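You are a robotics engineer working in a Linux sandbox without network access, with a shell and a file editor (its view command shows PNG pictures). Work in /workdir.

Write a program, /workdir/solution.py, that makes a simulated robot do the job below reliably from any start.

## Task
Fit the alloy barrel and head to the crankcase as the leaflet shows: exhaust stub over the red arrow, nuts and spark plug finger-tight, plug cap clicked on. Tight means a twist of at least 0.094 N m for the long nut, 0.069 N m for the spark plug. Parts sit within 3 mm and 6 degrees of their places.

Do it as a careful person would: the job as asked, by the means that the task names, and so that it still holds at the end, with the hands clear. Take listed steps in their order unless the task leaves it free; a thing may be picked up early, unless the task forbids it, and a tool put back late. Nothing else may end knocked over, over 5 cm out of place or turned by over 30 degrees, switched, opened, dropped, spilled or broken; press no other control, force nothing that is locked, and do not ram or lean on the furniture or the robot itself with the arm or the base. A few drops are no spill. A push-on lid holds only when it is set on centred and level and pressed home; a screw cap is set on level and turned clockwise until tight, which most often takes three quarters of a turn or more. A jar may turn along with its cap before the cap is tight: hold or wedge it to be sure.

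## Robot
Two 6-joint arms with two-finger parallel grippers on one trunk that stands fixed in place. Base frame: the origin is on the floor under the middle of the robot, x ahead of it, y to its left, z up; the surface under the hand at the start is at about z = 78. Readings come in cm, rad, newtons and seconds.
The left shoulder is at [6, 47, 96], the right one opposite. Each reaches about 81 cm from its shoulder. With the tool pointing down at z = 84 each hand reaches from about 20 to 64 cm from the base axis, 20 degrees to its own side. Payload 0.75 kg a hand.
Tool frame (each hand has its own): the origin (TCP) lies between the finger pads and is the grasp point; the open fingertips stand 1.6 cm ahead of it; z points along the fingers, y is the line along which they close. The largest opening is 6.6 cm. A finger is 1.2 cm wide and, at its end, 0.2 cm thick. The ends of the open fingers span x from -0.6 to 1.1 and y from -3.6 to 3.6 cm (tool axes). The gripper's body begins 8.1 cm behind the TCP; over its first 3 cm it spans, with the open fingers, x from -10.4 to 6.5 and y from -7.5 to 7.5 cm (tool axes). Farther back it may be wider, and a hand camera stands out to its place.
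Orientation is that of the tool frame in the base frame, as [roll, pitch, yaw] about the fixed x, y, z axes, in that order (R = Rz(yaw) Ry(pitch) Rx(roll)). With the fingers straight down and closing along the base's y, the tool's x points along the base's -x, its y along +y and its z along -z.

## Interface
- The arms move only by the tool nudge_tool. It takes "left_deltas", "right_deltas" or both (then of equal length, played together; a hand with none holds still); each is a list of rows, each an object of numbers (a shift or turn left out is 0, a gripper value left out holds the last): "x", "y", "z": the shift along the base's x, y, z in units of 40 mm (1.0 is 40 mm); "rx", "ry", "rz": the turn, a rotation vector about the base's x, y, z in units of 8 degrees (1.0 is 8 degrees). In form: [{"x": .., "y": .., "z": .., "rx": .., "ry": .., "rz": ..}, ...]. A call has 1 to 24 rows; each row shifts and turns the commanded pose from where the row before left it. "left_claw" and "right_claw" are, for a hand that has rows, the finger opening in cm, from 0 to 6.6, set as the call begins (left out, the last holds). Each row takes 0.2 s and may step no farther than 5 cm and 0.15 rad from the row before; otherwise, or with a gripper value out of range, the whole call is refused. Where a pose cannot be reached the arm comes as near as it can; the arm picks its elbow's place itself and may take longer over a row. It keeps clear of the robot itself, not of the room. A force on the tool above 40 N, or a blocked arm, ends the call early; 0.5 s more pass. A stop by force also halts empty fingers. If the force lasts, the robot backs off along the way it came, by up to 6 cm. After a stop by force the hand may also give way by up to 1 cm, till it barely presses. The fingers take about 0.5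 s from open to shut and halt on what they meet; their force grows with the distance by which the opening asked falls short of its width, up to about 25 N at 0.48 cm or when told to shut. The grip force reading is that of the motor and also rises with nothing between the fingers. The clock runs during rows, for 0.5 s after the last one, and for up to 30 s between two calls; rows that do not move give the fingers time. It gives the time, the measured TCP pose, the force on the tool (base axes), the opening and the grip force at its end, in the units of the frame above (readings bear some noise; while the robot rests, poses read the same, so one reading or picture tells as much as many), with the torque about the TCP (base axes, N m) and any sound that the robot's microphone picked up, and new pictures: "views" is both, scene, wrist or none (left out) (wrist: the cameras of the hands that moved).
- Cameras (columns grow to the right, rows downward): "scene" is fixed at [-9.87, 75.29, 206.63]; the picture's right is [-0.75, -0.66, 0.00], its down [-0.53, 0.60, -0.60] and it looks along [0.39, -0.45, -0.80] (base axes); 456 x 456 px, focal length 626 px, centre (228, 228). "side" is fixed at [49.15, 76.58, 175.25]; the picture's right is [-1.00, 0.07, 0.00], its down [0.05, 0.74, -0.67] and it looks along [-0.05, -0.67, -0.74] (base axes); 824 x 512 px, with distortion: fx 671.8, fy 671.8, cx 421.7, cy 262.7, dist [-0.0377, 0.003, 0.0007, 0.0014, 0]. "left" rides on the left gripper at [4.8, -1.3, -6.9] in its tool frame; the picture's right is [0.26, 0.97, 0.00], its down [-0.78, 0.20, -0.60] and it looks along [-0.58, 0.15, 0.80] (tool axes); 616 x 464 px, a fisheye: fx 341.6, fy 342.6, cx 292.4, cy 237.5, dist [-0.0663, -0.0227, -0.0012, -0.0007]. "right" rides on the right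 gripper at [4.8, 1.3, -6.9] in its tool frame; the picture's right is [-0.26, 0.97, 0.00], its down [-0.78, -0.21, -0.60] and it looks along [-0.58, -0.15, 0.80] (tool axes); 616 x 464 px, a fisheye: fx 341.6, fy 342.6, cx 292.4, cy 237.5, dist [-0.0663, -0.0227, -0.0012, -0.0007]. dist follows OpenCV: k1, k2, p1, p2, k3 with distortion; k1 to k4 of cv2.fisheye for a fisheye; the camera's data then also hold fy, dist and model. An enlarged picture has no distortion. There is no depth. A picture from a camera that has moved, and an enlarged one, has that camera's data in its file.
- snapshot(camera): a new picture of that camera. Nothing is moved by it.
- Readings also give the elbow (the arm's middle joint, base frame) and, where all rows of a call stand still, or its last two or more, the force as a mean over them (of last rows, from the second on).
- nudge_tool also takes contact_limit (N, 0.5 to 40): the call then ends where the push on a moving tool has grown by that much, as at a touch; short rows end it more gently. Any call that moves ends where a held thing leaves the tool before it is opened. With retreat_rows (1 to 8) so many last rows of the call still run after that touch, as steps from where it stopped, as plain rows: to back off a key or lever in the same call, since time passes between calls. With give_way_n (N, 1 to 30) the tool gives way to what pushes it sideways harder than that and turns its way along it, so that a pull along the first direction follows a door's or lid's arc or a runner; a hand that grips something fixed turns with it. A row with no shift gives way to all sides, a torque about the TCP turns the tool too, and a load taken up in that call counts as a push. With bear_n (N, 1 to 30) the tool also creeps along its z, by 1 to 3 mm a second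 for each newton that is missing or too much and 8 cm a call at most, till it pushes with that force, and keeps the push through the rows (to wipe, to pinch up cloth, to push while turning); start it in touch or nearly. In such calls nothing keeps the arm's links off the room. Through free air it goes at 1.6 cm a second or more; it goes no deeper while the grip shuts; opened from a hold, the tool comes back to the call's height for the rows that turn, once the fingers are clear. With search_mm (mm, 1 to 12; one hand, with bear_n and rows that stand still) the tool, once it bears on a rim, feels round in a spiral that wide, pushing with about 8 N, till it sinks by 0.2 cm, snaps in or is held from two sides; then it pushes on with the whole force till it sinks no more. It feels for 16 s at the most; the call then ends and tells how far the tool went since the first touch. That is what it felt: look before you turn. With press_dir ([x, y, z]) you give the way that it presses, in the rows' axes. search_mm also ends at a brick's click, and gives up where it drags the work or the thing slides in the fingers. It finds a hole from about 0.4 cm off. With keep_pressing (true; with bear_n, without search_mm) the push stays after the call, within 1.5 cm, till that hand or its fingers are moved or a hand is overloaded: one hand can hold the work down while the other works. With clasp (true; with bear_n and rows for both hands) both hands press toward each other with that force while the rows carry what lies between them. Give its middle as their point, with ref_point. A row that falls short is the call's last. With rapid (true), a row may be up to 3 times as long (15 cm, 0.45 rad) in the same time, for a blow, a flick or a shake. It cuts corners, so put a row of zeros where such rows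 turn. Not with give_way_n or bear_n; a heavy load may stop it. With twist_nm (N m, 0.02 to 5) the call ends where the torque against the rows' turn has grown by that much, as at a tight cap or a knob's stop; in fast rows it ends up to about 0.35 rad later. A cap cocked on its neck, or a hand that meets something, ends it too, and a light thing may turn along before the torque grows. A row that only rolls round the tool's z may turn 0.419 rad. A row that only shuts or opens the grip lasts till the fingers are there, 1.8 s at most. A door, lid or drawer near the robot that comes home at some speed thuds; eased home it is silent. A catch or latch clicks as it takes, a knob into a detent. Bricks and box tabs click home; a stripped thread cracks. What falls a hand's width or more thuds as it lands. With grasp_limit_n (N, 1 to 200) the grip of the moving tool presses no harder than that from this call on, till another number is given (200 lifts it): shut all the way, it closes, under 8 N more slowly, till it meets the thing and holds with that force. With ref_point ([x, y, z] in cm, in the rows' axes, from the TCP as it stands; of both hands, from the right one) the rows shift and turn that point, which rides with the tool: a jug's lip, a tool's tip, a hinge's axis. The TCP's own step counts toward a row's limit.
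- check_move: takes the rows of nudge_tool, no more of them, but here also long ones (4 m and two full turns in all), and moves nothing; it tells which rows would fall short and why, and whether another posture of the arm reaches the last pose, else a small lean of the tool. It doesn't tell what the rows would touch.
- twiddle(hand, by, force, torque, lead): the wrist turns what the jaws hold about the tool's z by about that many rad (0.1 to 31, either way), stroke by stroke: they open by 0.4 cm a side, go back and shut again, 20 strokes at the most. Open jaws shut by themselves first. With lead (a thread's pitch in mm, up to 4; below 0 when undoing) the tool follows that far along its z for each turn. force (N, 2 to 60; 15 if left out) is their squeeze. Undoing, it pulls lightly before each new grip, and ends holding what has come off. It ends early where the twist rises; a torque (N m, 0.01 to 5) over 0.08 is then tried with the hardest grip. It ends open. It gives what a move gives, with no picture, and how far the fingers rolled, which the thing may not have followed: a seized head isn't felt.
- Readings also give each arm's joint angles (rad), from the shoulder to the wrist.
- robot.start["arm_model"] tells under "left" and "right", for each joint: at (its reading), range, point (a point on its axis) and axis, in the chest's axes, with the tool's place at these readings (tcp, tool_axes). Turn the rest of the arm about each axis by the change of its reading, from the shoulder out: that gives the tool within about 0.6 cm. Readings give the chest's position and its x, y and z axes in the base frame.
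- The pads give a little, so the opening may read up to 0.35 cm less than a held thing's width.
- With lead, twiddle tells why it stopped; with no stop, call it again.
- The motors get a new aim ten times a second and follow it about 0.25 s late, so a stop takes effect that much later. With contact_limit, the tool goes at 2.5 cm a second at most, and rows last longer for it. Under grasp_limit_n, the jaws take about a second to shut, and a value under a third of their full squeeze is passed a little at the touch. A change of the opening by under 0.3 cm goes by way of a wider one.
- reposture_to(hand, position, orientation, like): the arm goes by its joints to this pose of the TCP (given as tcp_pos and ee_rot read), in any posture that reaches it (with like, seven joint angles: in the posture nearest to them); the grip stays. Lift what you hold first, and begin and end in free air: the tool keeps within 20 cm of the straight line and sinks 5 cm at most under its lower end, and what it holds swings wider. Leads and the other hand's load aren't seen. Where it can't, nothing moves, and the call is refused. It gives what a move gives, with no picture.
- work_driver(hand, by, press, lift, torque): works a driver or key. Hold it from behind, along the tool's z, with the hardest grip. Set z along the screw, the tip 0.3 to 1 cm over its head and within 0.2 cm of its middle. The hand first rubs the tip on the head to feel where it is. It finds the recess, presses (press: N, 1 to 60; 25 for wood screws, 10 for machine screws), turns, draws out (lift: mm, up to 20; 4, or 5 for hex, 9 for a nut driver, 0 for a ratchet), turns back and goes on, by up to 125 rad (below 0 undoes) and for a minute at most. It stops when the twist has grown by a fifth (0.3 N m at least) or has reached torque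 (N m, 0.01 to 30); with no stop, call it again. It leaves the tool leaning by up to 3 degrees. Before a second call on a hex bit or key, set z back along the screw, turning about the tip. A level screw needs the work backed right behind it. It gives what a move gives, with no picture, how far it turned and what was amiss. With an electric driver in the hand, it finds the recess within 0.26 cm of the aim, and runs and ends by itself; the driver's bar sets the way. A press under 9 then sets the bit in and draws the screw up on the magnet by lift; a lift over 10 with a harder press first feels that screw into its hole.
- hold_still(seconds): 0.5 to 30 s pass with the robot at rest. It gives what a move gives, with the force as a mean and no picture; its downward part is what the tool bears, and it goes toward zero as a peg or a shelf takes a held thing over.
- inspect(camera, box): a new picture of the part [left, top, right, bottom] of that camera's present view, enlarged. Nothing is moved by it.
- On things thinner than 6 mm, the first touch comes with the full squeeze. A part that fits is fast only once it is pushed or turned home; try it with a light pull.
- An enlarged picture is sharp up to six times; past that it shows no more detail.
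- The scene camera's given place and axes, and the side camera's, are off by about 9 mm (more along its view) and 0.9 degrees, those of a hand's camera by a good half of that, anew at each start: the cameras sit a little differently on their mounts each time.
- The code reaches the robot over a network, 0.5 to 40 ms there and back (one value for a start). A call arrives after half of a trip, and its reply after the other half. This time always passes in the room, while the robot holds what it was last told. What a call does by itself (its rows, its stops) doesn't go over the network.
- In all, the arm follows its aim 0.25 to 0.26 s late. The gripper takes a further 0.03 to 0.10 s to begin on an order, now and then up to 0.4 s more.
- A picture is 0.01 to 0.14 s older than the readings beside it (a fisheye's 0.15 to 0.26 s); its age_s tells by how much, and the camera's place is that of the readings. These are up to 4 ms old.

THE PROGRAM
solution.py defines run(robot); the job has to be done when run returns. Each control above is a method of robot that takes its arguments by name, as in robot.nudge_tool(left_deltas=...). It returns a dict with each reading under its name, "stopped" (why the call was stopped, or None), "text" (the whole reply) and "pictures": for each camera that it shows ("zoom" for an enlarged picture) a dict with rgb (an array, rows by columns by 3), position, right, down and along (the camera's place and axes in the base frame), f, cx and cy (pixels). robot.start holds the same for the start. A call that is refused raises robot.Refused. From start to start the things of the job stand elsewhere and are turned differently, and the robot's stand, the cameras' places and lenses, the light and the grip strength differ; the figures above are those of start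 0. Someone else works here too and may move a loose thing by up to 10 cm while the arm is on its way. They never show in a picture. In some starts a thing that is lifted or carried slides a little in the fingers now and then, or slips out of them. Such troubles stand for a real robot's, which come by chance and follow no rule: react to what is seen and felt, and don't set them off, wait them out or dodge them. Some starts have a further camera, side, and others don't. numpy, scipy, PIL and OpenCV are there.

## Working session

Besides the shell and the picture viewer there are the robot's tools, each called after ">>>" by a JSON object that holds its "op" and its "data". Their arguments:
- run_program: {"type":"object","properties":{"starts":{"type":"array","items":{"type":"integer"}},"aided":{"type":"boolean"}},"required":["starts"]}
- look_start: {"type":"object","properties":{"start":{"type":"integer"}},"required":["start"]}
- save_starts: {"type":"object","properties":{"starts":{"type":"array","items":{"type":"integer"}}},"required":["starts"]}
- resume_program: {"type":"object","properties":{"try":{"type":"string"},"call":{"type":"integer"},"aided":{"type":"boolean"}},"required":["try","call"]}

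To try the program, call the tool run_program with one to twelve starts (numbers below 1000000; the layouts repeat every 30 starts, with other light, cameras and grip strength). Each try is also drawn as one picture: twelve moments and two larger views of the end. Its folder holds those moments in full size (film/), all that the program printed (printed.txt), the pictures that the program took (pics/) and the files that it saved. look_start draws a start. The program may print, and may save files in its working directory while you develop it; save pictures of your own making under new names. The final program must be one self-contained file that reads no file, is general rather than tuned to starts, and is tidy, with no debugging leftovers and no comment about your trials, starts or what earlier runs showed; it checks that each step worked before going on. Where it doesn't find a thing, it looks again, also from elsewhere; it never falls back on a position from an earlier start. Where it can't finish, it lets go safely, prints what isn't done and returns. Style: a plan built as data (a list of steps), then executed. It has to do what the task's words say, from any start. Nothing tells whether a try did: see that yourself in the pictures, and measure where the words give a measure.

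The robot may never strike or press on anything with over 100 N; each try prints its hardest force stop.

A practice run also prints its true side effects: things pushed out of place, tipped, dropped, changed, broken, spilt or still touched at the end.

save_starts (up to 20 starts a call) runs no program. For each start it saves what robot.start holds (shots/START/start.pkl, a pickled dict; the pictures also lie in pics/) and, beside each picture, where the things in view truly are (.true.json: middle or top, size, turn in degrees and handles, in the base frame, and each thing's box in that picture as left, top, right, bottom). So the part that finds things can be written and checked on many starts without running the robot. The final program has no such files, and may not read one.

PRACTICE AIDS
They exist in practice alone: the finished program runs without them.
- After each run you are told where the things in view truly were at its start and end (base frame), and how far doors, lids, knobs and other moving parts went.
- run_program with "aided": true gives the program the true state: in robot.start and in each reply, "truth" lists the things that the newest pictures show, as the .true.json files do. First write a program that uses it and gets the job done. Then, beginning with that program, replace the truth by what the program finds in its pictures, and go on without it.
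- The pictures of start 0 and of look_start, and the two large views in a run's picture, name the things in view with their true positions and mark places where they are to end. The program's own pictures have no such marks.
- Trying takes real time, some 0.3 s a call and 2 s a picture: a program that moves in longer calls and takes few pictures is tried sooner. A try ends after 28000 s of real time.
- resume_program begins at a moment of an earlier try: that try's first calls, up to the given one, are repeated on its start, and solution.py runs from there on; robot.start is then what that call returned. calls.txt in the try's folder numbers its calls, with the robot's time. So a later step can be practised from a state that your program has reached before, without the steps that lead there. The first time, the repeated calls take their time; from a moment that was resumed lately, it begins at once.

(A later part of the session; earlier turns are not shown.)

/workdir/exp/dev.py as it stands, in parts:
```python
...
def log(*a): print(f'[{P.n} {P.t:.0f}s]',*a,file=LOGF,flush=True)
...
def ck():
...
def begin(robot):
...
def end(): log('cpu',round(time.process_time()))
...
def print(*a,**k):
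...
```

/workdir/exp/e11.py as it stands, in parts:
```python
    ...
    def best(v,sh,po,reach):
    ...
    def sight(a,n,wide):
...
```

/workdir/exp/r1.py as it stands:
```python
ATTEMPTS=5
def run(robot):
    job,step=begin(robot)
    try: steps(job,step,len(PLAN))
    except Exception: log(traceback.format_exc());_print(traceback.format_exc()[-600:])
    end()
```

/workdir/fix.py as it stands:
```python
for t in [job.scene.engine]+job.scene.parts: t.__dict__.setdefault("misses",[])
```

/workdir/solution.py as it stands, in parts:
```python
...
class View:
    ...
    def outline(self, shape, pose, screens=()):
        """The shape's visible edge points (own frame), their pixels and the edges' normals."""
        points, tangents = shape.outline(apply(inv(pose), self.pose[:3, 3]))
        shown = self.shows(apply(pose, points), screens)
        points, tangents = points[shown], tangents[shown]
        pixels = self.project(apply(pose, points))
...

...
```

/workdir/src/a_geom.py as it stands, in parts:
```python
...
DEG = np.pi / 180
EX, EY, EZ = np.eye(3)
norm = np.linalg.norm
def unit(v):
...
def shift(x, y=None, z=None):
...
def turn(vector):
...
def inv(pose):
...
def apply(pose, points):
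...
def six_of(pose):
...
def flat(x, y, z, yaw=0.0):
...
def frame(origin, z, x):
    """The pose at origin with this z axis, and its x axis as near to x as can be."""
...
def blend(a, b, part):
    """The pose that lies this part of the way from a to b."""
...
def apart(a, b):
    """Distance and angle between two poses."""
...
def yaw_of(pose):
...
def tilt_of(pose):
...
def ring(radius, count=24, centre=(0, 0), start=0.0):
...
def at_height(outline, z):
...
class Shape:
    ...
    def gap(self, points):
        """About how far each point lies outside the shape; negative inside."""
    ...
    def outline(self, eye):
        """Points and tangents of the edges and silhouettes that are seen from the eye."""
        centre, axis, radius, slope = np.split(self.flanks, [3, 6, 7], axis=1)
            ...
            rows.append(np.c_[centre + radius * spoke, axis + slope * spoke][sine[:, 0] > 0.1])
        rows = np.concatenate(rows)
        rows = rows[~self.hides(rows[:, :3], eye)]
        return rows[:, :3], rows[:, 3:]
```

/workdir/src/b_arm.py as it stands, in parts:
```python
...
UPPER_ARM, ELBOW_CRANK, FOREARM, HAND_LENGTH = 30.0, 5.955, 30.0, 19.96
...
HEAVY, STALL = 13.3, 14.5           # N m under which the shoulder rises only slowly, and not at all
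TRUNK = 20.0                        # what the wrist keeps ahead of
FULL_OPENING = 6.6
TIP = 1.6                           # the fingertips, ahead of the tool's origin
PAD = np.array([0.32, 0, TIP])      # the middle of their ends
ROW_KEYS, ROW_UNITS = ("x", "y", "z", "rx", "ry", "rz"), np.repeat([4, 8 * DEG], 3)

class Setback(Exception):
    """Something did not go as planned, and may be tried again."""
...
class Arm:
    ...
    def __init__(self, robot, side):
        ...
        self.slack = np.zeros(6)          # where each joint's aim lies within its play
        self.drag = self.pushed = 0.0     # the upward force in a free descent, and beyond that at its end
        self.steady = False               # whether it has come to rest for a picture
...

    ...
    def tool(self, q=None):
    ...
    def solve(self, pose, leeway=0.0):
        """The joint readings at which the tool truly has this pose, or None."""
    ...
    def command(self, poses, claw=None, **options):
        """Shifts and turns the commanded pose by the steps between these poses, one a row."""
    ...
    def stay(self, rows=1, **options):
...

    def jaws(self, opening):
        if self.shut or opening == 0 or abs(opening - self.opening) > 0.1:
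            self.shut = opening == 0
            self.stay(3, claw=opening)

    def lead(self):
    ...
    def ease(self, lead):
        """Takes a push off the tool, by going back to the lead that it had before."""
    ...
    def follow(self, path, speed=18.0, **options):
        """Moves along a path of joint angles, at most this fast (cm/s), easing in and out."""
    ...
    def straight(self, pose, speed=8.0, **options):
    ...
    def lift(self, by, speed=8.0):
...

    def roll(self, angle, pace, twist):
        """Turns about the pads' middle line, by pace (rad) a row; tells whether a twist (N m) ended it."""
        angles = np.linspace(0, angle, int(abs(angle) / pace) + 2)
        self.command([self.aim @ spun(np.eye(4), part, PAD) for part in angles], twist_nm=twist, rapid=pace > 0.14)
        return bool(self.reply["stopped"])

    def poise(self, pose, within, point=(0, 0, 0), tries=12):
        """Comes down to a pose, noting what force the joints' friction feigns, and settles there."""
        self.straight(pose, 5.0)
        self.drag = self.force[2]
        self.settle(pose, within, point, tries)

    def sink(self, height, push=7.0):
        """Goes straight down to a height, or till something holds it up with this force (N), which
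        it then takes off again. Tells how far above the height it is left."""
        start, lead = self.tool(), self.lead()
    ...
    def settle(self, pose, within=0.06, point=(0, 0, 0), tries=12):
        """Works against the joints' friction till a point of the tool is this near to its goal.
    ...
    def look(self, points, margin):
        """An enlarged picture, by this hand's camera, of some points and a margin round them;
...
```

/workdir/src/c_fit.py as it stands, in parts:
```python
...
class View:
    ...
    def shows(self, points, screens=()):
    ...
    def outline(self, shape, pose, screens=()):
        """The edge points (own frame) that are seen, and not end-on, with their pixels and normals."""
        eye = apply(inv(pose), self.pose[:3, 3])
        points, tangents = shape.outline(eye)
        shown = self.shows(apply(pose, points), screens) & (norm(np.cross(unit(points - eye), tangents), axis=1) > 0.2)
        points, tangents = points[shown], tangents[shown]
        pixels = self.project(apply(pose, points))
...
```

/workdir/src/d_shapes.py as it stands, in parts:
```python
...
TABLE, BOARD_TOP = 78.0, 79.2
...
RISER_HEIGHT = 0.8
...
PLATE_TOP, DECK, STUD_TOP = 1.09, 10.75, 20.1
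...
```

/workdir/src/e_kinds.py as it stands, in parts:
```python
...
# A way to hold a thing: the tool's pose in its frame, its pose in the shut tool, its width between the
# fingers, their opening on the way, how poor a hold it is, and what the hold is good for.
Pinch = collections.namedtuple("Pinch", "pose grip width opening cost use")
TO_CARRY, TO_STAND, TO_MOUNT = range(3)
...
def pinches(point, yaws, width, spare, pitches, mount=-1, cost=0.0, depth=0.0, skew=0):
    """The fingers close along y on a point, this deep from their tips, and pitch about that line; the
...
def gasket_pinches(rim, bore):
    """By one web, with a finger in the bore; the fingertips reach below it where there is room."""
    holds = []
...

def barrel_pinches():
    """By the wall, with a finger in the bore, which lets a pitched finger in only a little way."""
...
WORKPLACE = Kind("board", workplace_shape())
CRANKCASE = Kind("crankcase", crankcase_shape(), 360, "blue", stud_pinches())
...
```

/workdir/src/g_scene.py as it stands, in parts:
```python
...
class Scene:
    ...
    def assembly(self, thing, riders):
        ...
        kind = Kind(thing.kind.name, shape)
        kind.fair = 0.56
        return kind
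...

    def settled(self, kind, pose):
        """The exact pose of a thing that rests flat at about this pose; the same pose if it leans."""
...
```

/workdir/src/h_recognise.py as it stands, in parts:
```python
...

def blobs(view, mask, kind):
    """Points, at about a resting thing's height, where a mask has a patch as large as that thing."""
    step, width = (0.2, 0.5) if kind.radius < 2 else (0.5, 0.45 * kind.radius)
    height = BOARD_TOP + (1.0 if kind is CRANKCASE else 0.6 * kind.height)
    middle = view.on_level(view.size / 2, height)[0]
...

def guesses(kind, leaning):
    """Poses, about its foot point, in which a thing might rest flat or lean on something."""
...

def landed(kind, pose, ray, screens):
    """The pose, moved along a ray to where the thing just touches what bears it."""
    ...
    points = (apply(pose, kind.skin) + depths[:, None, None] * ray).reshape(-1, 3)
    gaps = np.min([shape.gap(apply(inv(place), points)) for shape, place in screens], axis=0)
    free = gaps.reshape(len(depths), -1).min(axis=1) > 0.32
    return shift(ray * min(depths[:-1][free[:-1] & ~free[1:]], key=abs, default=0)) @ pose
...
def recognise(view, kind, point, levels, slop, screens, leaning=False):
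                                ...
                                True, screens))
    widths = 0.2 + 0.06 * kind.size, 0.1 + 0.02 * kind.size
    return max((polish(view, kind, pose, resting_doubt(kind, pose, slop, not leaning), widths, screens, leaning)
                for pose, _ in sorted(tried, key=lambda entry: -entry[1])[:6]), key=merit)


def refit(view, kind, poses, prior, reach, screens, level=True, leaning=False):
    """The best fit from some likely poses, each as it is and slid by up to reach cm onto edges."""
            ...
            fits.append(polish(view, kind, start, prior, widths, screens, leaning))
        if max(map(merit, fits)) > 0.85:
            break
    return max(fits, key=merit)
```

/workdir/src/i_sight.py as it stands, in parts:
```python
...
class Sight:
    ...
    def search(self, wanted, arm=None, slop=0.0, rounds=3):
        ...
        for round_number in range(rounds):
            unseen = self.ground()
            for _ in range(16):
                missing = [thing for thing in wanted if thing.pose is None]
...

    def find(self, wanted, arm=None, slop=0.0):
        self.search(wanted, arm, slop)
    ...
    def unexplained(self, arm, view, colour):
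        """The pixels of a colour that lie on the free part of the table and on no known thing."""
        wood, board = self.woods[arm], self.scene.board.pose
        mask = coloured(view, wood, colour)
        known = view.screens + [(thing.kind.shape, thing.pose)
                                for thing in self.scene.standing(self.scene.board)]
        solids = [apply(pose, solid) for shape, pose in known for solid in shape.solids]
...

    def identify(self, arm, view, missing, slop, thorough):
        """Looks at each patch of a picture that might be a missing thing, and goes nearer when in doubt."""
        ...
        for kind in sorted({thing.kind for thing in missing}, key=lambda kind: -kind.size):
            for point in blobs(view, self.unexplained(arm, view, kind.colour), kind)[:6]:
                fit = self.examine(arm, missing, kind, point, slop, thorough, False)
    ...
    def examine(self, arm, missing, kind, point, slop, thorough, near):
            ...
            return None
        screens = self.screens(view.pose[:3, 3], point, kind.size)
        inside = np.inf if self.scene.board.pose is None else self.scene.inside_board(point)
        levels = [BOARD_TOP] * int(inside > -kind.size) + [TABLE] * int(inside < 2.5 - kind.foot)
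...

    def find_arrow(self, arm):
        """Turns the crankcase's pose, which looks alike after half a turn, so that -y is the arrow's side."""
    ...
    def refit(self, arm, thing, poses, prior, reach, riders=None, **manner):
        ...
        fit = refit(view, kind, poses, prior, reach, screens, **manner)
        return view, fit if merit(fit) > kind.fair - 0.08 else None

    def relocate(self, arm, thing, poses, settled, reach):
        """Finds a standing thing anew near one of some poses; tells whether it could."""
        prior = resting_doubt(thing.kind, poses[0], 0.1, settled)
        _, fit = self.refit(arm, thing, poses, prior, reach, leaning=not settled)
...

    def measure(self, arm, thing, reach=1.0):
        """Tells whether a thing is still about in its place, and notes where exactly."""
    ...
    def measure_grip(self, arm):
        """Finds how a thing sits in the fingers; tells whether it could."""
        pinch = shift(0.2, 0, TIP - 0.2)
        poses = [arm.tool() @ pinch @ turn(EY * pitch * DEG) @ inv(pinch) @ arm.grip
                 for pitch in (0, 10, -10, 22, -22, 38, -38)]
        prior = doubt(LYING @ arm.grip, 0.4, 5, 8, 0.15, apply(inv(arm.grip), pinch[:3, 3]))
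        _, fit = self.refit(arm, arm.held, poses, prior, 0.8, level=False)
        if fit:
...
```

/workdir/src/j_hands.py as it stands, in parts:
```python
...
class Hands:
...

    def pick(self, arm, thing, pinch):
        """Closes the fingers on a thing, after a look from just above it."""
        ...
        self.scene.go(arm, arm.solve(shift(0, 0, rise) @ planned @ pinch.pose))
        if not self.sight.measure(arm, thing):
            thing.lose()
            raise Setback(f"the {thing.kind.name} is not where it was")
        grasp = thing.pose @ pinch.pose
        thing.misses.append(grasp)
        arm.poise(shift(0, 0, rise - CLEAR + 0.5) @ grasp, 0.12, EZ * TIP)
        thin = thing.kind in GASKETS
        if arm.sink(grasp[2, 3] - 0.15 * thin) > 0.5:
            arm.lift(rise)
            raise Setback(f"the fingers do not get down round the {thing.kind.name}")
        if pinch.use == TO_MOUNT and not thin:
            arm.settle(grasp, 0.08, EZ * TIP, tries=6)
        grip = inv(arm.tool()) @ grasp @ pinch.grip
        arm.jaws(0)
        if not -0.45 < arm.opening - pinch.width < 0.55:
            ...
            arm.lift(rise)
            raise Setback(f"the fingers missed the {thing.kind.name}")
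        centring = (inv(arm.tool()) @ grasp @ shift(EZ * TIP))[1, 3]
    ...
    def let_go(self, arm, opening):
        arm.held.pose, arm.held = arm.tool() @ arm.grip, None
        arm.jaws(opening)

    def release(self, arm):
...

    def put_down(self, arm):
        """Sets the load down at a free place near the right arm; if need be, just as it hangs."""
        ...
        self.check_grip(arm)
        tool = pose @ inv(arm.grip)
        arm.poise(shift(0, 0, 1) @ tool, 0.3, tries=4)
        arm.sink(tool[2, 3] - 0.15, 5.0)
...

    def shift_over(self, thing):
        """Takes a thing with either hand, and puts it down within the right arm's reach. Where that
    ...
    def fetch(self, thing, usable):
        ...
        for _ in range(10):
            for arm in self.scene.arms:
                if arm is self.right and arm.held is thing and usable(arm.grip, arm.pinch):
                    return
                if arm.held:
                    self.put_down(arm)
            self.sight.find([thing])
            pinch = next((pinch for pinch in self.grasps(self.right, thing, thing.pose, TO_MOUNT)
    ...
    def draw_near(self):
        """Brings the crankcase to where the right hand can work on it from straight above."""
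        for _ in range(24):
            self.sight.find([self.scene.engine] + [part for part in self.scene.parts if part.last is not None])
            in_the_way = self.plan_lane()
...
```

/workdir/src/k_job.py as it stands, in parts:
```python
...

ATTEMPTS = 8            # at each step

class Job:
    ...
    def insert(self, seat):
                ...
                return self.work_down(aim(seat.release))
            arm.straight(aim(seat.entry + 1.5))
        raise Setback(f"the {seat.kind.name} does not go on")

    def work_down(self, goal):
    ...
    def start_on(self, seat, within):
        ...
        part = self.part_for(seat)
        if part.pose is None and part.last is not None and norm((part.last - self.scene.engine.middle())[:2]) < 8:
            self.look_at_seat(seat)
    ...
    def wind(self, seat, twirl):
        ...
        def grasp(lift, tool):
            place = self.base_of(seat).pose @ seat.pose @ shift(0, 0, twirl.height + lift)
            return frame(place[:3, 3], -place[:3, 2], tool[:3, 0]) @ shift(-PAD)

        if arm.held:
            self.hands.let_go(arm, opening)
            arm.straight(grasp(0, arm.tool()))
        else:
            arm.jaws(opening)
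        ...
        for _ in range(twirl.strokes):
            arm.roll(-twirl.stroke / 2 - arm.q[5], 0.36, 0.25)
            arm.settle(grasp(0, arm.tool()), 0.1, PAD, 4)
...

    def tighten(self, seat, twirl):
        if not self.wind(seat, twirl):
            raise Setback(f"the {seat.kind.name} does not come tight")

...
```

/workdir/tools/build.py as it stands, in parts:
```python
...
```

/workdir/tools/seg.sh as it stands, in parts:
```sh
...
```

```bash
cd /workdir; export OMP_NUM_THREADS=1 OPENBLAS_NUM_THREADS=1; cat > /tmp/e6.py <<'E'
import sys;sys.path.insert(0,'tools');from sub import *
# fits
sub('h','''def guesses(kind, leaning):''','''def worth(fit):
    """A fit's merit, and a reward for explaining many edges; for choosing among fits to one picture."""
    return merit(fit) + 0.3 * math.log(fit.count + 1)


def guesses(kind, leaning):''')
sub('h','key=lambda entry: -entry[1])[:6]), key=merit)','key=lambda entry: -entry[1])[:6]), key=worth)')
sub('h','''        if max(map(merit, fits)) > 0.85:
            break
    return max(fits, key=merit)
''','''        best = max(fits, key=lambda fit: worth(fit) - 0.3 * apart(fit.pose, poses[0])[1])
        if merit(best) > 0.85 and apart(best.pose, pose)[1] < 0.08:
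            break
    return best
''')
sub('h','''def blobs(view, mask, kind):
    """Points, at about a resting thing's height, where a mask has a patch as large as that thing."""''','''def blobs(view, mask, kind, level):
    """Points, at the height of a thing that rests on a level, where a mask has a patch of its size."""''')
sub('h','height = BOARD_TOP + (1.0 if','height = level + (1.0 if')
sub('g','kind.fair = 0.56','kind.fair = 0.5')
sub('g','''    def settled(self, kind, pose):''','''    def engine_tops(self, kind):
        """The levels high up on the engine on which a thing may come to lie."""
        tops = [apply(part.pose, 2 * part.kind.middle)[2] for part in self.mounted() if part.kind.weight]
        return [self.engine.pose[2, 3] + (STUD_TOP if kind.radius > 2 else 19.0)] + tops

    def levels(self, kind, point):
        """The levels on which a thing near a point may rest."""
        if self.board.pose is None:
            return [BOARD_TOP]
        if point[2] > BOARD_TOP + DECK + 1:
            return self.engine_tops(kind)
        inside = self.inside_board(point)
        levels = [BOARD_TOP] * int(inside > -kind.size) + [TABLE] * int(inside < 2.5 - kind.foot)
        if self.engine.pose is not None and norm((point - self.engine.middle())[:2]) < 11:
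            levels.append(BOARD_TOP + PLATE_TOP)
        return levels + [BOARD_TOP + RISER_HEIGHT] * int(kind in GASKETS)

    def settled(self, kind, pose):''')
# sight
sub('i','''            unseen = self.ground()
            for _ in range(16):''','''            if round_number and self.scene.surveyed:
                self.search_engine([thing for thing in wanted if thing.pose is None and thing.last is not None])
            unseen = self.ground()
            for _ in range(16):''')
sub('i','''    def find(self, wanted''','''    def search_engine(self, missing):
        """Looks for things that have fallen on top of the engine."""
        arm, engine = self.scene.arms[0], self.scene.engine
        for thing in missing if engine.pose is not None else ():
            top = apply(engine.pose, at_height(ring(5, 8), STUD_TOP))
            view = arm.look(top, 7) if self.face(arm, top, 26, 36, engine).any() else None
            if view and thing.kind.radius < 2:
                self.identify(arm, view, [thing], 0.0, True, top[0, 2] - 1.5)
            elif view:
                self.examine(arm, [thing], thing.kind, top.mean(axis=0) + thing.kind.middle, 0.0, True, True)

    def find(self, wanted''')
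sub('i','''        """The pixels of a colour that lie on the free part of the table and on no known thing."""''','''        """The pixels of a colour that lie over the free part of the table and on no known thing like it."""''')
sub('i','''        known = view.screens + [(thing.kind.shape, thing.pose)
                                for thing in self.scene.standing(self.scene.board)]''','''        known = view.screens + [(thing.kind.shape, thing.pose) for thing in self.scene.standing(self.scene.board)
                                if colour in ("metal", thing.kind.colour)]''')
sub('i','''    def identify(self, arm, view, missing, slop, thorough):''','''    def identify(self, arm, view, missing, slop, thorough, level=BOARD_TOP):''')
sub('i','''kind.colour), kind)[:6]:''','''kind.colour), kind, level)[:6]:''')
between('i','''        screens = self.screens(view.pose[:3, 3], point, kind.size)
        inside =''','''    def find_arrow''','''        fit, leans = self.best_fit(view, thing, point, slop, thorough)
        rival = {BARREL: HEAD, HEAD: BARREL}.get(kind)
        if rival and merit(self.best_fit(view, Thing(rival), point, slop, False)[0]) > merit(fit):
            return None
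        if not self.convinces(arm, view, kind, fit) or leans and not near:
            return fit
        thing.pose = fit.pose if slop else self.scene.settled(kind, fit.pose)
        return None

    def best_fit(self, view, thing, point, slop, thorough):
        """The best fit of a thing near a point, however it rests; tells also whether it leans."""
        kind, levels = thing.kind, self.scene.levels(thing.kind, point)
        screens = self.screens(view.pose[:3, 3], point, kind.size, thing)
        fit = recognise(view, kind, point, levels, slop, screens)
        if merit(fit) < 0.85 and (thorough or not slop and abs(self.scene.inside_board(point)) < kind.size + 1):
            leaning = recognise(view, kind, point, levels, slop, screens, leaning=True)
            if worth(leaning) > worth(fit) + 0.12:
                return leaning, True
        return fit, False

    def convinces(self, arm, view, kind, fit):
        """Whether most of a fitted thing is in view, lies on edges, has its colour and has room there."""
        whole = len(kind.shape.outline(apply(inv(fit.pose), view.pose[:3, 3]))[0])
        patch = covered(view, [apply(fit.pose, solid) for solid in kind.shape.solids])
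        sunk = self.scene.board.pose is not None and kind.radius < 2 and WORKPLACE.shape.gap(
            self.scene.on_board(apply(fit.pose, [kind.middle])))[0] < 0.25
        return (merit(fit) > kind.fair and fit.count > 0.5 * whole and not sunk
                and coloured(view, self.woods[arm], kind.colour)[patch].mean() > 0.15)

''')
sub('i','return view, fit if merit(fit) > kind.fair - 0.08 else None','return view, fit if merit(fit) > kind.fair - 0.08 and fit.count > 35 else None')
between('i','''        prior = resting_doubt(thing.kind, poses[0], 0.1, settled)''','''    def measure(self''','''        kind = thing.kind
        view, fit = self.refit(arm, thing, poses, resting_doubt(kind, poses[0], 0.1, settled), reach,
                               leaning=not settled)
        if view and kind is not CRANKCASE and thing.carrier is None and not (fit and merit(fit) > 0.78):
            other, _ = self.best_fit(view, thing, thing.middle(), 0.0, True)
            if self.convinces(arm, view, kind, other) and not (fit and worth(fit) > worth(other) - 0.1):
                fit = other
        if fit:
            thing.pose = self.scene.settled(kind, fit.pose)
        return fit is not None

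''')
sub('i','''        pinch = shift(0.2, 0, TIP - 0.2)
        poses = [arm.tool() @ pinch @ turn(EY * pitch * DEG) @ inv(pinch) @ arm.grip
                 for pitch in (0, 10, -10, 22, -22, 38, -38)]
''','''        pinch = shift(0.2, 0, TIP - 0.2)
        slips = itertools.product((0, 10, -10, 22, -22, 38, -38), (0, 13, -13, 28, -28))
        poses = [arm.tool() @ pinch @ turn(EY * pitch * DEG) @ inv(pinch) @ arm.grip @ turn(EZ * twist * DEG)
                 for pitch, twist in sorted(slips, key=lambda slip: norm(slip, 1))[:23]]
''')
# outline filter lives in the shape
sub('c','''        """The edge points (own frame) that are seen, and not end-on, with their pixels and normals."""
        eye = apply(inv(pose), self.pose[:3, 3])
        points, tangents = shape.outline(eye)
        shown = self.shows(apply(pose, points), screens) & (norm(np.cross(unit(points - eye), tangents), axis=1) > 0.2)
''','''        """The shape's visible edge points (own frame), their pixels and the edges' normals."""
        points, tangents = shape.outline(apply(inv(pose), self.pose[:3, 3]))
        shown = self.shows(apply(pose, points), screens)
''')
sub('a','''that are seen from the eye."""''','''that are seen from the eye, but not end-on."""''')
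sub('a','''        rows = np.concatenate(rows)
''','''        rows = np.concatenate(rows)
        rows = rows[norm(np.cross(unit(rows[:, :3] - eye), rows[:, 3:]), axis=1) > 0.2]
''')
# pinches
sub('e','''# fingers, their opening on the way, how poor a hold it is, and what the hold is good for.
Pinch = collections.namedtuple("Pinch", "pose grip width opening cost use")''','''# fingers, their opening on the way, how poor a hold it is, what the hold is good for, and how much
# deeper the fingers go if nothing stops them.
Pinch = collections.namedtuple("Pinch", "pose grip width opening cost use deeper", defaults=[0.0])''')
between('e','''    """By one web, with a finger''','''def barrel_pinches''','''    """Between two studs' holes, with a finger in the bore; the tips reach below it where there is room."""
    holds, yaws = [], [side + aside for side in range(0, 360, 90) for aside in (-15, 15)]
    for pitch, (below, cost) in itertools.product(range(-40, 41, 10), ((0.55, 0.0), (-0.02, 1.0))):
        point = [0, (rim + bore) / 2, 0.54 * abs(math.sin(pitch * DEG)) - below]
        holds += [pinch._replace(deeper=0.7 - below) for pinch in pinches(
            point, yaws, rim - bore, 0.55, [pitch], mount=20 * (below > 0), cost=cost * (1 + abs(pitch) / 3))]
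    return holds


''')
between('j','''        grasp = thing.pose @ pinch.pose
''','''            arm.lift(rise)
            raise Setback(f"the fingers do not''','''        grasp = thing.pose @ pinch.pose
        if max(np.divide(apart(planned, thing.pose), (0.8, 0.3))) > 1 and self.scene.reach(
                arm, grasp, rise, pinch.opening, self.scene.standing(thing)) is None:
            raise Setback(f"the {thing.kind.name} has to be taken in another way")
        thing.misses.append(grasp)
        rise = rise_over(thing.kind, thing.pose, grasp)
        if apart(planned, thing.pose)[1] > 0.5:
            self.scene.go(arm, arm.solve(shift(0, 0, rise) @ grasp))
        arm.poise(shift(0, 0, rise - CLEAR + 0.5) @ grasp, 0.12, EZ * TIP)
        if arm.sink(grasp[2, 3] - pinch.deeper) > 0.45 + pinch.deeper:
''')
sub('j','if pinch.use == TO_MOUNT and not thin:','if pinch.use == TO_MOUNT and not pinch.deeper:')
sub('j','''        if not self.sight.measure(arm, thing):
            thing.lose()
            raise Setback(f"the {thing.kind.name} is not where it was")''','''        if not self.sight.measure(arm, thing):
            raise self.missed(thing, f"the {thing.kind.name} is not where it was")''')
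sub('j','raise Setback(f"the fingers missed the {thing.kind.name}")','raise self.missed(thing, f"the fingers missed the {thing.kind.name}")')
sub('j','''        thing.lose()
        raise Setback(f"neither hand''','''        raise self.missed(thing, f"neither hand''')
sub('j','''    def pick(self, arm, thing, pinch):''','''    @staticmethod
    def missed(thing, how):
        """A setback after which a thing has to be looked for anew."""
        thing.lose()
        return Setback(how)

    def pick(self, arm, thing, pinch):''')
between('j','''    def put_down(self, arm):''','''        tool = pose @ inv(arm.grip)
        arm.poise''','''    def place_for(self, arm):
        """A pose near the right arm in which the load can be put down; if need be, just as it hangs."""
        thing = arm.held
        _, pose = self.setting(arm, thing, [arm.pinch._replace(grip=arm.grip)])
        if pose is None:
            hanging = turn(EY * 160 * DEG) @ arm.grip
            points = apply(hanging, thing.kind.skin)
            rest = shift(*-points[:, :2].mean(axis=0), -points[:, 2].min()) @ hanging
            pose = self.placing(arm, thing, arm.grip, arm.pinch.opening, self.spots(arm, thing)[::5], rest)
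        if pose is None:
            raise Setback(f"there is no place to put the {thing.kind.name} down")
        return pose

    def put_down(self, arm):
        """Sets the load down at a free place, which is chosen anew if the load slides on the way."""
        thing = arm.held
        for _ in range(3):
            pose, grip = self.place_for(arm), arm.grip
            self.scene.go(arm, arm.solve(shift(0, 0, CLEAR + 0.5) @ pose @ inv(grip), 0.05))
            self.check_grip(arm)
            if max(np.divide(apart(grip, arm.grip), (1.0, 0.12))) < 1:
                break
''')
sub('j','''    def shift_over(self, thing):''','''    def free_hands(self):
        for arm in self.scene.arms:
            if arm.held:
                self.put_down(arm)

    def shift_over(self, thing):''')
sub('j','''            for arm in self.scene.arms:
                if arm is self.right and arm.held is thing and usable(arm.grip, arm.pinch):
                    return
                if arm.held:
                    self.put_down(arm)
''','''            if self.right.held is thing and usable(self.right.grip, self.right.pinch):
                return
            self.free_hands()
''')
sub('j','''        for _ in range(24):
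            self.sight.find([self.scene.engine]''','''        self.free_hands()
        for _ in range(24):
            self.sight.find([self.scene.engine]''')
sub('k','''        for arm in self.scene.arms:
            if arm.held:
                self.hands.put_down(arm)
            self.scene.back_off(arm)''','''        self.hands.free_hands()
        for arm in self.scene.arms:
            self.scene.back_off(arm)''')
# winding
sub('b','''ROW_KEYS, ROW_UNITS =''','''SPINDLE = frame(PAD, PAD + HAND_LENGTH * EZ, EX)      # the line to them from the wrist
ROW_KEYS, ROW_UNITS =''')
between('b','''    def roll(self, angle''','''    def poise''','''    def roll(self, angle, pace, twist):
        """Turns about the spindle, by pace (rad) a row; tells whether a twist (N m) ended it."""
        angles, lead = np.linspace(0, angle, int(abs(angle) / pace) + 2), self.lead()
        self.command([self.aim @ SPINDLE @ turn(EZ * part) @ inv(SPINDLE) for part in angles],
                     twist_nm=twist, rapid=pace > 0.14)
        if not self.reply["stopped"]:
            return False
        self.ease(lead)
        return True

''')
sub('k','tool[:3, 0]) @ shift(-PAD)','tool[:3, 0]) @ inv(SPINDLE)')
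sub('k','''            self.hands.let_go(arm, opening)
''','''            self.hands.let_go(arm, opening)
            self.part_for(seat).rest_on(self.base_of(seat))
''')
between('k','''            arm.roll(-twirl.stroke / 2''','''            arm.jaws(opening)
            if stops == 2''','''            for lift in (0.1, 0.9, 1.7):
                arm.settle(grasp(lift, arm.tool()), 0.25, PAD, 4)
                if not arm.roll(-twirl.stroke / 2 - arm.q[5], 0.36, 0.25):
                    break
            arm.settle(grasp(0, arm.tool()), 0.1, PAD, 4)
            arm.jaws(0)
            if arm.opening < 0.5:
                raise self.hands.missed(self.part_for(seat), f"the {seat.kind.name} is not on its thread")
            for _ in range(8):
                start = arm.q[5]
                if stops == 2 or start > twirl.stroke / 2 - 0.6:
                    break
                stopped = arm.roll(twirl.stroke / 2 - start, 0.1 if stops else twirl.stroke / 15.5, twirl.twist)
                stops = stopped * (1 + stops * (arm.q[5] - start < 0.6))
''')
sub('k','''        if part.pose is None and part.last is not None and norm((part.last - self.scene.engine.middle())[:2]) < 8:''','''        if part.pose is None and part.last is not None and norm((part.last - self.scene.engine.middle())[:2]) < 12:''')
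sub('k','''    def tighten(self, seat, twirl):
''','''    def tighten(self, seat, twirl):
        self.start_on(seat, seat.entry)
''')
sub('k','''            arm.straight(aim(seat.entry + 1.5))
        raise''','''            arm.straight(aim(seat.entry + 1.5))
        self.hands.put_down(arm)
        raise''')
sub('k','ATTEMPTS = 8 ','ATTEMPTS = 10')
E
python3 /tmp/e6.py && grep -n "def frame" -A6 src/a_geom.py && python3 tools/fake.py 7 18 | cut -c1-100
```

```text
87:def frame(origin, z, x):
88-    """The pose at origin with this z axis, and its x axis as near to x as can be."""
89-    pose = shift(origin)
90-    pose[:3, 2] = unit(z)
91-    pose[:3, 1] = unit(np.cross(z, x))
92-    pose[:3, 0] = np.cross(pose[:3, 1], pose[:3, 2])
93-    return pose
7 ok cpu 15 calls 510 t 730 R:barrel(60,-30)L1>(43,-55) R:head(37,-21)L0>(48,-69) R:nut(56,-18)L0>(5
18 ok cpu 18 calls 511 t 736 R:barrel(51,-22)L10>(43,-55) R:head(34,-22)L0>(48,-69) R:nut(39,-6)L15>
```

```bash
cd /workdir; export OMP_NUM_THREADS=1 OPENBLAS_NUM_THREADS=1; cat > exp/q11.py <<'E'
exec(open('/workdir/tools/ck.py').read())
K={k.name:k for k in PARTS};n=0
for run in sys.argv[1:]:
  run=f'runs/037_start{run}';C=sorted(glob.glob(run+'/ck_*'));j=loadck(C[2]);a,b=(int(c[-8:-4]) for c in C[1:3])
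  for v in views(run):
    z=v.z
    if not(a<z['n']<=b and z['tag'].startswith('?')): continue
    k=K[z['kind']];p=apply(z['fit'][0],k.middle);th=min((t for t in j.scene.standing() if t.kind is k),key=lambda t:norm(t.middle()-p))
    T=min((t for t in z['truth'] if t['name']==k.name),key=lambda t:norm(t['centre']-p),default=dict(centre=[0,0,0],tilt=0))
    f,l=j.sight.best_fit(v,th,p,0,False);j.sight.woods[j.right]=z['wood'];ok=j.sight.convinces(j.right,v,k,f);e=apply(f.pose,k.middle)-T['centre'];n+=1
    good=norm(e[:2])<1.6 and abs(e[2])<.5
    if ok!=good or (z['tag'].endswith('True') and not ok): print(run[-3:],z['n'],z['tag'],'->',ok,l,f'm{merit(f):.2f}',e,round(tilt_of(f.pose)/DEG),T.get('tilt'))
print(n)
E
python3 exp/q11.py 361 365 369 378 385 > /tmp/a.txt & python3 exp/q11.py 362 367 372 380 387; wait; cat /tmp/a.txt; python3 tools/build.py exp/dev.py exp/r1.py; echo /workdir/runs/037_start387/ck_0560.pkl > resume.txt
```

```text
367 175 ? spark plug 0.78 True -> True False m0.81 [-0.11 -0.18 -1.24] 0 0
387 116 ? long nut 0.88 True -> True False m0.88 [ 0.57  0.24 -1.18] 0 0
75
361 110 ? alloy barrel 0.90 False -> False False m0.90 [-0.33  0.46 -0.03] 0 0
365 124 ? spark plug 0.63 True -> False False m-0.30 [  9.36 -50.33  -0.05] 0 0
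365 126 ? plug cap 0.89 False -> False False m0.88 [ 0.6  -0.17 -0.02] 1 0
365 144 ? alloy barrel 0.92 True -> False False m0.58 [ 2.34 -0.74 -0.57] 2 15
81
```

>>> {"op": "resume_program", "data": {"try": "037_start387", "call": 560, "aided": true}}

```text
start 387: the program ran to its end; ended at 899 s after 111 calls; force stops 0; side effects: none; picture: runs/038_start387/film.png
truly, at the start (base frame, cm): crankcase middle [59.0, -1.0, 89.2], turned -90.0 degrees; base gasket middle [46.2, 16.5, 80.1], turned -84.0 degrees; alloy barrel middle [65.1, -19.8, 83.2], turned -121.0 degrees; copper head gasket middle [60.0, 16.0, 80.0], turned -98.0 degrees; cylinder head middle [46.8, -21.0, 80.7], turned -85.0 degrees; long nut middle [48.2, 29.5, 80.7], turned 173.0 degrees; long nut middle [40.7, 6.7, 80.7], turned -77.0 degrees; long nut middle [41.3, -12.4, 80.7], turned -84.0 degrees; long nut middle [37.9, 12.0, 79.5], turned 24.0 degrees; spark plug middle [50.0, 35.3, 81.2], turned -153.0 degrees; plug cap middle [44.5, 33.3, 79.0], turned -175.0 degrees; engine parts board middle [54.0, -1.0, 79.3], turned -90.0 degrees
truly, at the end (base frame, cm): crankcase middle [47.2, -26.4, 89.2], turned -83.0 degrees; base gasket middle [47.2, -26.2, 90.1], turned 97.0 degrees; alloy barrel middle [46.5, -26.5, 92.9], turned -83.0 degrees; copper head gasket middle [56.5, -14.4, 79.2], turned 156.0 degrees; cylinder head middle [57.9, -58.8, 79.5], turned -119.0 degrees; long nut middle [48.2, 29.4, 80.7], turned 173.0 degrees; long nut middle [40.7, 6.6, 80.7], turned -77.0 degrees; long nut middle [41.2, -12.5, 80.7], turned -84.0 degrees; long nut middle [37.9, 12.0, 79.5], turned 24.0 degrees; spark plug middle [50.0, 35.3, 81.2], turned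 -153.0 degrees; plug cap middle [44.5, 33.3, 79.0], turned -175.0 degrees; engine parts board middle [53.9, -1.1, 79.3], turned -90.0 degrees; rusty flat bar middle [91.8, -14.1, 78.5], turned -152.0 degrees; pale bristled brush middle [94.3, -17.4, 84.1], turned 54.0 degrees; engine leaflet middle [79.0, 23.6, 91.3], turned -90.0 degrees; dark bristled brush middle [96.5, -30.1, 78.6], turned 163.0 degrees
truly, parts that move: vice jaw slides from 0 (shut) to 80 (open) mm: 0 at the start, 0 to 0 on the way, 0 at the end; vice screw bar turns from 0 (shut) to 200 (open) degrees: 0 at the start, 0 to 0 on the way, 0 at the end
Setback in 'fit the head gasket': the fingers missed the copper head gasket
Setback in 'fit the head gasket': the fingers missed the copper head gasket
Setback in 'fit the head gasket': the fingers missed the copper head gasket
Setback in 'fit the head gasket': the right arm was stopped in row 5 (right hand): the held thing left the tool; the commanded pose is now the measured one
Setback in 'fit the head gasket': the fingers missed the copper head gasket
FAILED 5 fit the head gasket
```

```bash
cd /workdir; W=150 bash tools/seg.sh 038_start387 560 680 | grep -v "sweep\|settle\|r crankcase\|RECOVER\|False"; ls runs/038_start387/o_* | tr '\n' ' ' | sed 's/runs.038_start387.//g'
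```

```text
[560 749s] resumed right [0.28 0.08 -0.27 -0.54 0.24 0.13]
[560 749s] resumed left [-0. 0.28 -0.74 -0. 0.71 0.]
[560 749s] STEP 5 fit the head gasket cpu 2
[560 749s] PICK right copper head [55.28 -18.29 80.07] y69.3 t9.9 lean 34 use 1 cost 14.6
[565 758s] refit r copper head m0.98 n158 d [0.12 -0.08 -0.08] [0.2 0.3 0.] [55.4 -18.37 79.99] y69.3 t10.2 | true [55.0, -17.8, 80.1] y159.0 t170 
[572 766s] sink left 0.51 moved [0.15 0.04 -1.7] [0.2 -1.3 -0.1] F [9. 8.1 -2.8]
[575 770s] !! Setback in 'fit the head gasket': the fingers missed the copper head
[578 777s] nudge_tool {} right hand out of reach, approached as far as the arm can: row 21 (row 21: joint 5 at its end (1 is at the shoulder); short b
[581 778s] refit r copper head m0.26 n54 BAD d [-0.19 0. 3.12] [-0.1 -1.4 0.3] [47.35 -26.94 100.07] y-82.9 t1.4 | true [57.3, -15.4, 79.2] y166.0 t18
[584 781s] refit r copper head m0.23 n53 BAD d [-0.06 -0.45 2.57] [-3.7 -2.4 -1.4] [47.48 -27.39 99.52] y-84.6 t4.4 | true [57.3, -15.4, 79.2] y166.0 
[587 784s] refit r copper head m0.26 n52 BAD d [0.56 -0.21 1.2] [2.5 1.5 1.4] [48.1 -27.16 98.15] y-81.8 t2.9 | true [57.3, -15.4, 79.2] y166.0 t180 
[591 789s] examine r copper head m0.96 n187 True [57.59 -16. 79.31] y75.7 t0.1 | true [57.3, -15.4, 79.2] y166.0 t180
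[591 789s] PICK right copper head [57.59 -16. 79.25] y75.7 t0.0 lean 10 use 1 cost 4.4
[595 798s] refit r copper head m0.94 n146 d [0.15 -0.06 -0.08] [0. -0.3 0.] [57.75 -16.06 79.17] y75.7 t0.3 | true [57.3, -15.4, 79.2] y166.0 t180 
[600 803s] sink left 0.61 moved [0.12 -0.09 -0.38] [0.1 -0.7 0.1] F [13.9 8.7 -2.3]
[603 807s] !! Setback in 'fit the head gasket': the fingers missed the copper head
[607 816s] nudge_tool {} right hand out of reach, approached as far as the arm can: row 4 (row 4: joint 5 at its end (1 is at the shoulder); short by 
[614 822s] examine r copper head m0.97 n184 True [57.56 -16.36 79.33] y-10.6 t0.1 | true [57.2, -15.8, 79.2] y170.0 t180
[614 822s] PICK right copper head [57.56 -16.36 79.25] y-10.6 t0.0 lean 10 use 1 cost 4.4
[618 830s] refit r copper head m0.94 n150 d [0.11 -0.04 -0.07] [0. -0.3 -0.1] [57.67 -16.39 79.18] y-10.7 t0.3 | true [57.2, -15.8, 79.2] y170.0 t180 
[624 836s] sink left 0.61 moved [0.15 0.02 -0.45] [0.3 -0.7 0.2] F [9.4 6.5 3.2]
[627 840s] !! Setback in 'fit the head gasket': the fingers missed the copper head
[637 856s] examine r copper head m0.95 n185 True [55.92 -15.6 79.21] y67.4 t0.1 | true [55.5, -15.0, 79.2] y158.0 t180
[637 856s] PICK right copper head [55.92 -15.6 79.25] y67.4 t0.0 lean 0 use 2 cost 1.0
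[640 861s] refit r copper head m0.96 n144 d [0.03 -0.01 -0.08] [0.3 -0.4 0.1] [55.96 -15.61 79.17] y67.4 t0.5 | true [55.5, -15.0, 79.2] y158.0 t180 
[647 868s] sink left 0.59 moved [0.12 0.15 -0.61] [0.3 -0.4 0.2] F [-8.3 -5.9 1.1]
[648 869s] closed 2.3 of 2.45
[649 870s] nudge_tool {} stopped in row 5 (right hand): the held thing left the tool; the commanded pose is now the measured one
[649 870s] !! Setback in 'fit the head gasket': the right arm was stopped in row 5 (right hand): the held thing left the tool; the commanded pose is n
[659 883s] examine r copper head m0.91 n176 True [56.67 -15.02 79.24] y64.7 t0.3 | true [56.3, -14.4, 79.2] y155.0 t180
[659 883s] PICK right copper head [56.67 -15.02 79.25] y64.7 t0.0 lean 10 use 1 cost 4.4
[663 889s] refit r copper head m0.98 n153 d [0.08 0.01 -0.08] [0.1 -0.2 0.1] [56.75 -15.01 79.17] y64.8 t0.3 | true [56.3, -14.4, 79.2] y155.0 t180 
[668 895s] sink left 0.6 moved [0.22 0.23 -0.38] [0.5 -0.3 -0.2] F [-2. -0.9 2.2]
[671 899s] !! Setback in 'fit the head gasket': the fingers missed the copper head
[671 899s] cpu 7
o_0565.jpg o_0580.jpg o_0581.jpg o_0584.jpg o_0587.jpg o_0590.jpg o_0591.jpg o_0595.jpg o_0610.jpg o_0613.jpg o_0614.jpg o_0618.jpg o_0633.jpg o_0636.jpg o_0637.jpg o_0640.jpg o_0655.jpg o_0658.jpg o_0659.jpg o_0663.jpg 
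```

```bash
cd /workdir; export OMP_NUM_THREADS=1 OPENBLAS_NUM_THREADS=1; cat > /tmp/e7.py <<'E'
import sys;sys.path.insert(0,'tools');from sub import *
between('b','''        it then takes off again. Tells how far above''','''    def settle''','''        it then takes off again. Tells how far above the height it is left. The force shows in its
        reading, or else in how far the tool falls short."""
        start, lead = self.tool(), self.lead()
        left, short, pushed = start[2, 3] - height, -0.3, 0.0
        for _ in range(30):
            if left < 0.04:
                break
            step, before = np.clip(max(min(left, 0.6), left / 3), 0.15, 1.2), left
            goal = blend(self.tool(), start, 0.5)
            goal[2, 3] = height + left - step
            self.straight(goal, 3.0)
            left = self.tool()[2, 3] - height
            short += step - (before - left)
            pushed = max(self.force[2] - self.drag, STIFFNESS * short)
            if pushed < 3 and before - left > 0.5 * step:
                lead, short = self.lead(), min(short, 0)
            elif pushed > push * (1 if before - left < 0.5 * step else 1.6):
                break
        if pushed > 3:
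            self.ease(lead)
        return left

''')
sub('b','''        self.drag = self.pushed = 0.0     # the upward force in a free descent, and beyond that at its end''','''        self.drag = 0.0                   # the upward force that is read in a free descent''')
sub('b','''TRUNK = 20.0 ''','''STIFFNESS = 5.0                     # N per cm that the tool is held back, at the least
TRUNK = 20.0 ''')
sub('b','''    def jaws(self, opening):
        if self.shut or opening == 0 or abs(opening - self.opening) > 0.1:
            self.shut = opening == 0
            self.stay(3, claw=opening)
''','''    def jaws(self, opening, squeeze=FULL_SQUEEZE):
        if self.shut or opening == 0 or abs(opening - self.opening) > 0.1:
            self.shut = opening == 0
            self.stay(3 if squeeze == FULL_SQUEEZE else 8, claw=opening, grasp_limit_n=squeeze)
''')
sub('b','FULL_OPENING = 6.6\n','FULL_OPENING, FULL_SQUEEZE = 6.6, 200\n')
sub('j','''        arm.jaws(0)
        if not -0.45''','''        arm.jaws(0, pinch.squeeze)
        if not -0.45''')
sub('j','arm.sink(grasp[2, 3] - pinch.deeper) >','arm.sink(grasp[2, 3] - pinch.deeper, 5.0 if pinch.deeper else 7.0) >')
sub('e','''what the hold is good for, and how much
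# deeper the fingers go if nothing stops them.
Pinch = collections.namedtuple("Pinch", "pose grip width opening cost use deeper", defaults=[0.0])''','''what the hold is good for, how much
# deeper the fingers go if nothing stops them, and the limit (N) on their squeeze.
Pinch = collections.namedtuple("Pinch", "pose grip width opening cost use deeper squeeze",
                               defaults=[0.0, FULL_SQUEEZE])''')
sub('h','''    widths = 0.2 + 0.06 * kind.size, 0.1 + 0.02 * kind.size
    return max((polish(view, kind, pose, resting_doubt(kind, pose, slop, not leaning), widths, screens, leaning)
                for pose, _ in sorted(tried, key=lambda entry: -entry[1])[:6]), key=worth)
''','''    widths = 0.2 + 0.06 * kind.size, 0.1 + 0.02 * kind.size
    fits = [polish(view, kind, pose, resting_doubt(kind, pose, slop, not leaning), widths, screens, leaning)
            for pose, _ in sorted(tried, key=lambda entry: -entry[1])[:4 + 2 * len(levels)]]
    return max(fits, key=lambda fit: worth(fit) + 0.5 * np.clip(
        gaps_to(screens, apply(fit.pose, kind.skin)).min() + 0.15 + slop, -0.4, 0))
''')
sub('h','''    gaps = np.min([shape.gap(apply(inv(place), points)) for shape, place in screens], axis=0)
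    free = gaps.reshape(''','''    free = gaps_to(screens, points).reshape(''')
sub('h','''def landed(kind''','''def gaps_to(screens, points):
    """How far each point lies outside some placed shapes."""
    return np.min([np.full(len(points), np.inf)]
                  + [shape.gap(apply(inv(pose), points)) for shape, pose in screens], axis=0)


def landed(kind''')
E
python3 /tmp/e7.py; cat > exp/r8.py <<'E'
def run(robot):
    job,step=begin(robot);h,sc,a=job.hands,job.scene,job.right;g=sc.parts[1]
    for sq,lean in [(5,None),(5,0),(5,10),(5,20),(3,10),(3,20),(9,10),(9,0),(5,30),(200,0)]:
        try:
            job.sight.find([g])
            L=lambda p:180-tilt_of(p.pose)/DEG
            p=next((p for p in h.grasps(a,g,g.pose) if lean is None or abs(L(p)-lean)<2),None)
            if p is None: log('RESULT none',sq,lean);continue
            h.take(a,g,p._replace(squeeze=sq));w=a.opening
            for d in (.12,-.12): a.follow([a.q+[d,0,0,0,0,0]],12.)
            log('RESULT ok',sq,lean,w,a.opening,a.reply['right_grip_force'],six_of(inv(p.grip)@a.grip)*[1,1,1,57,57,57])
            tool=flat(57,-13,79.2,yaw_of(a.tool()@a.grip))@inv(a.grip)
            a.poise(shift(0,0,1)@tool,.3,tries=4);a.sink(tool[2,3]-.15,5.);h.release(a);g.pose=flat(57,-13,79.2,yaw_of(g.pose))
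        except Setback as e:
            log('RESULT fail',sq,lean,str(e)[:70]);job.recover()
            if a.held: h.release(a);g.lose()
    end()
E
python3 exp/q11.py 367 387; python3 tools/build.py exp/dev.py exp/r8.py
```

```text
50
```

>>> {"op": "resume_program", "data": {"try": "037_start387", "call": 560, "aided": true}}

```text
start 387: the program ran to its end; ended at 1043 s after 210 calls; force stops 0; side effects: none; picture: runs/039_start387/film.png
truly, at the start (base frame, cm): crankcase middle [59.0, -1.0, 89.2], turned -90.0 degrees; base gasket middle [46.2, 16.5, 80.1], turned -84.0 degrees; alloy barrel middle [65.1, -19.8, 83.2], turned -121.0 degrees; copper head gasket middle [60.0, 16.0, 80.0], turned -98.0 degrees; cylinder head middle [46.8, -21.0, 80.7], turned -85.0 degrees; long nut middle [48.2, 29.5, 80.7], turned 173.0 degrees; long nut middle [40.7, 6.7, 80.7], turned -77.0 degrees; long nut middle [41.3, -12.4, 80.7], turned -84.0 degrees; long nut middle [37.9, 12.0, 79.5], turned 24.0 degrees; spark plug middle [50.0, 35.3, 81.2], turned -153.0 degrees; plug cap middle [44.5, 33.3, 79.0], turned -175.0 degrees; engine parts board middle [54.0, -1.0, 79.3], turned -90.0 degrees
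truly, at the end (base frame, cm): crankcase middle [47.2, -26.4, 89.2], turned -83.0 degrees; base gasket middle [47.2, -26.2, 90.1], turned 97.0 degrees; alloy barrel middle [46.5, -26.4, 92.9], turned -83.0 degrees; copper head gasket middle [56.7, -12.3, 79.2], turned 160.0 degrees; cylinder head middle [57.9, -58.8, 79.5], turned -119.0 degrees; long nut middle [48.2, 29.4, 80.7], turned 173.0 degrees; long nut middle [40.7, 6.6, 80.7], turned -77.0 degrees; long nut middle [41.2, -12.5, 80.7], turned -84.0 degrees; long nut middle [37.9, 12.0, 79.5], turned 24.0 degrees; spark plug middle [50.0, 35.3, 81.2], turned -153.0 degrees; plug cap middle [44.5, 33.3, 79.0], turned -175.0 degrees; engine parts board middle [54.0, -1.1, 79.3], turned -90.0 degrees; rusty flat bar middle [91.8, -14.1, 78.5], turned -152.0 degrees; pale bristled brush middle [94.3, -17.4, 84.1], turned 54.0 degrees; engine leaflet middle [79.0, 23.6, 91.3], turned -90.0 degrees; cylinder barrel middle [97.1, -1.4, 84.3], turned -90.0 degrees
truly, parts that move: vice jaw slides from 0 (shut) to 80 (open) mm: 0 at the start, 0 to 0 on the way, 0 at the end; vice screw bar turns from 0 (shut) to 200 (open) degrees: 0 at the start, 0 to 0 on the way, 0 at the end
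```

```bash
cd /workdir; grep "RESULT" runs/039_start387/log.txt | sed -E 's/ +/ /g' | cut -c1-150;  grep -B1 "closed" runs/039_start387/log.txt | grep sink | sed -E 's/ +/ /g' | head -5
```

```text
[575 773s] RESULT fail 5 None the fingers missed the copper head gasket
[596 798s] RESULT none 5 0
[614 823s] RESULT ok 5 10 2.4 2.4 6.6 [-0.07 0.11 0.36 -0.91 0.28 -1.53]
[631 848s] RESULT fail 5 20 the right arm was stopped in row 3 (right hand): the held thing left t
[652 880s] RESULT fail 3 10 the right arm was stopped in row 4 (right hand): the held thing left t
[675 914s] RESULT fail 3 20 the fingers missed the copper head gasket
[693 942s] RESULT fail 9 10 the right arm was stopped in row 4 (right hand): the held thing left t
[713 970s] RESULT fail 9 0 the right arm was stopped in row 3 (right hand): the held thing left t
[735 1003s] RESULT fail 5 30 the right arm was stopped in row 4 (right hand): the held thing left t
[759 1032s] RESULT ok 200 0 2.31 2.31 32.8 [-0.17 -0. 0.01 0.14 0.38 2.04]
[604 809s] sink left -0.18 moved [-0.05 0.01 -1.96] [-0.2 0.1 -0. ] F [-9. -4.3 1.8]
[629 844s] sink left 0.62 moved [ 0.16 0.3 -0.62] [ 0.1 -0.4 -0. ] F [-9.5 -8.4 1.8]
[650 876s] sink left 0.61 moved [ 0.08 0.04 -0.67] [-0. -0.2 -0.1] F [-5.5 -3.7 4.3]
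[691 937s] sink left 0.6 moved [ 0.14 0.11 -0.51] [ 0.4 -0.5 0. ] F [-1.8 -1. 6.3]
[711 966s] sink left 0.6 moved [ 0.02 0.01 -0.64] [ 0.2 -0.5 0.1] F [10. 7. 4.7]
```

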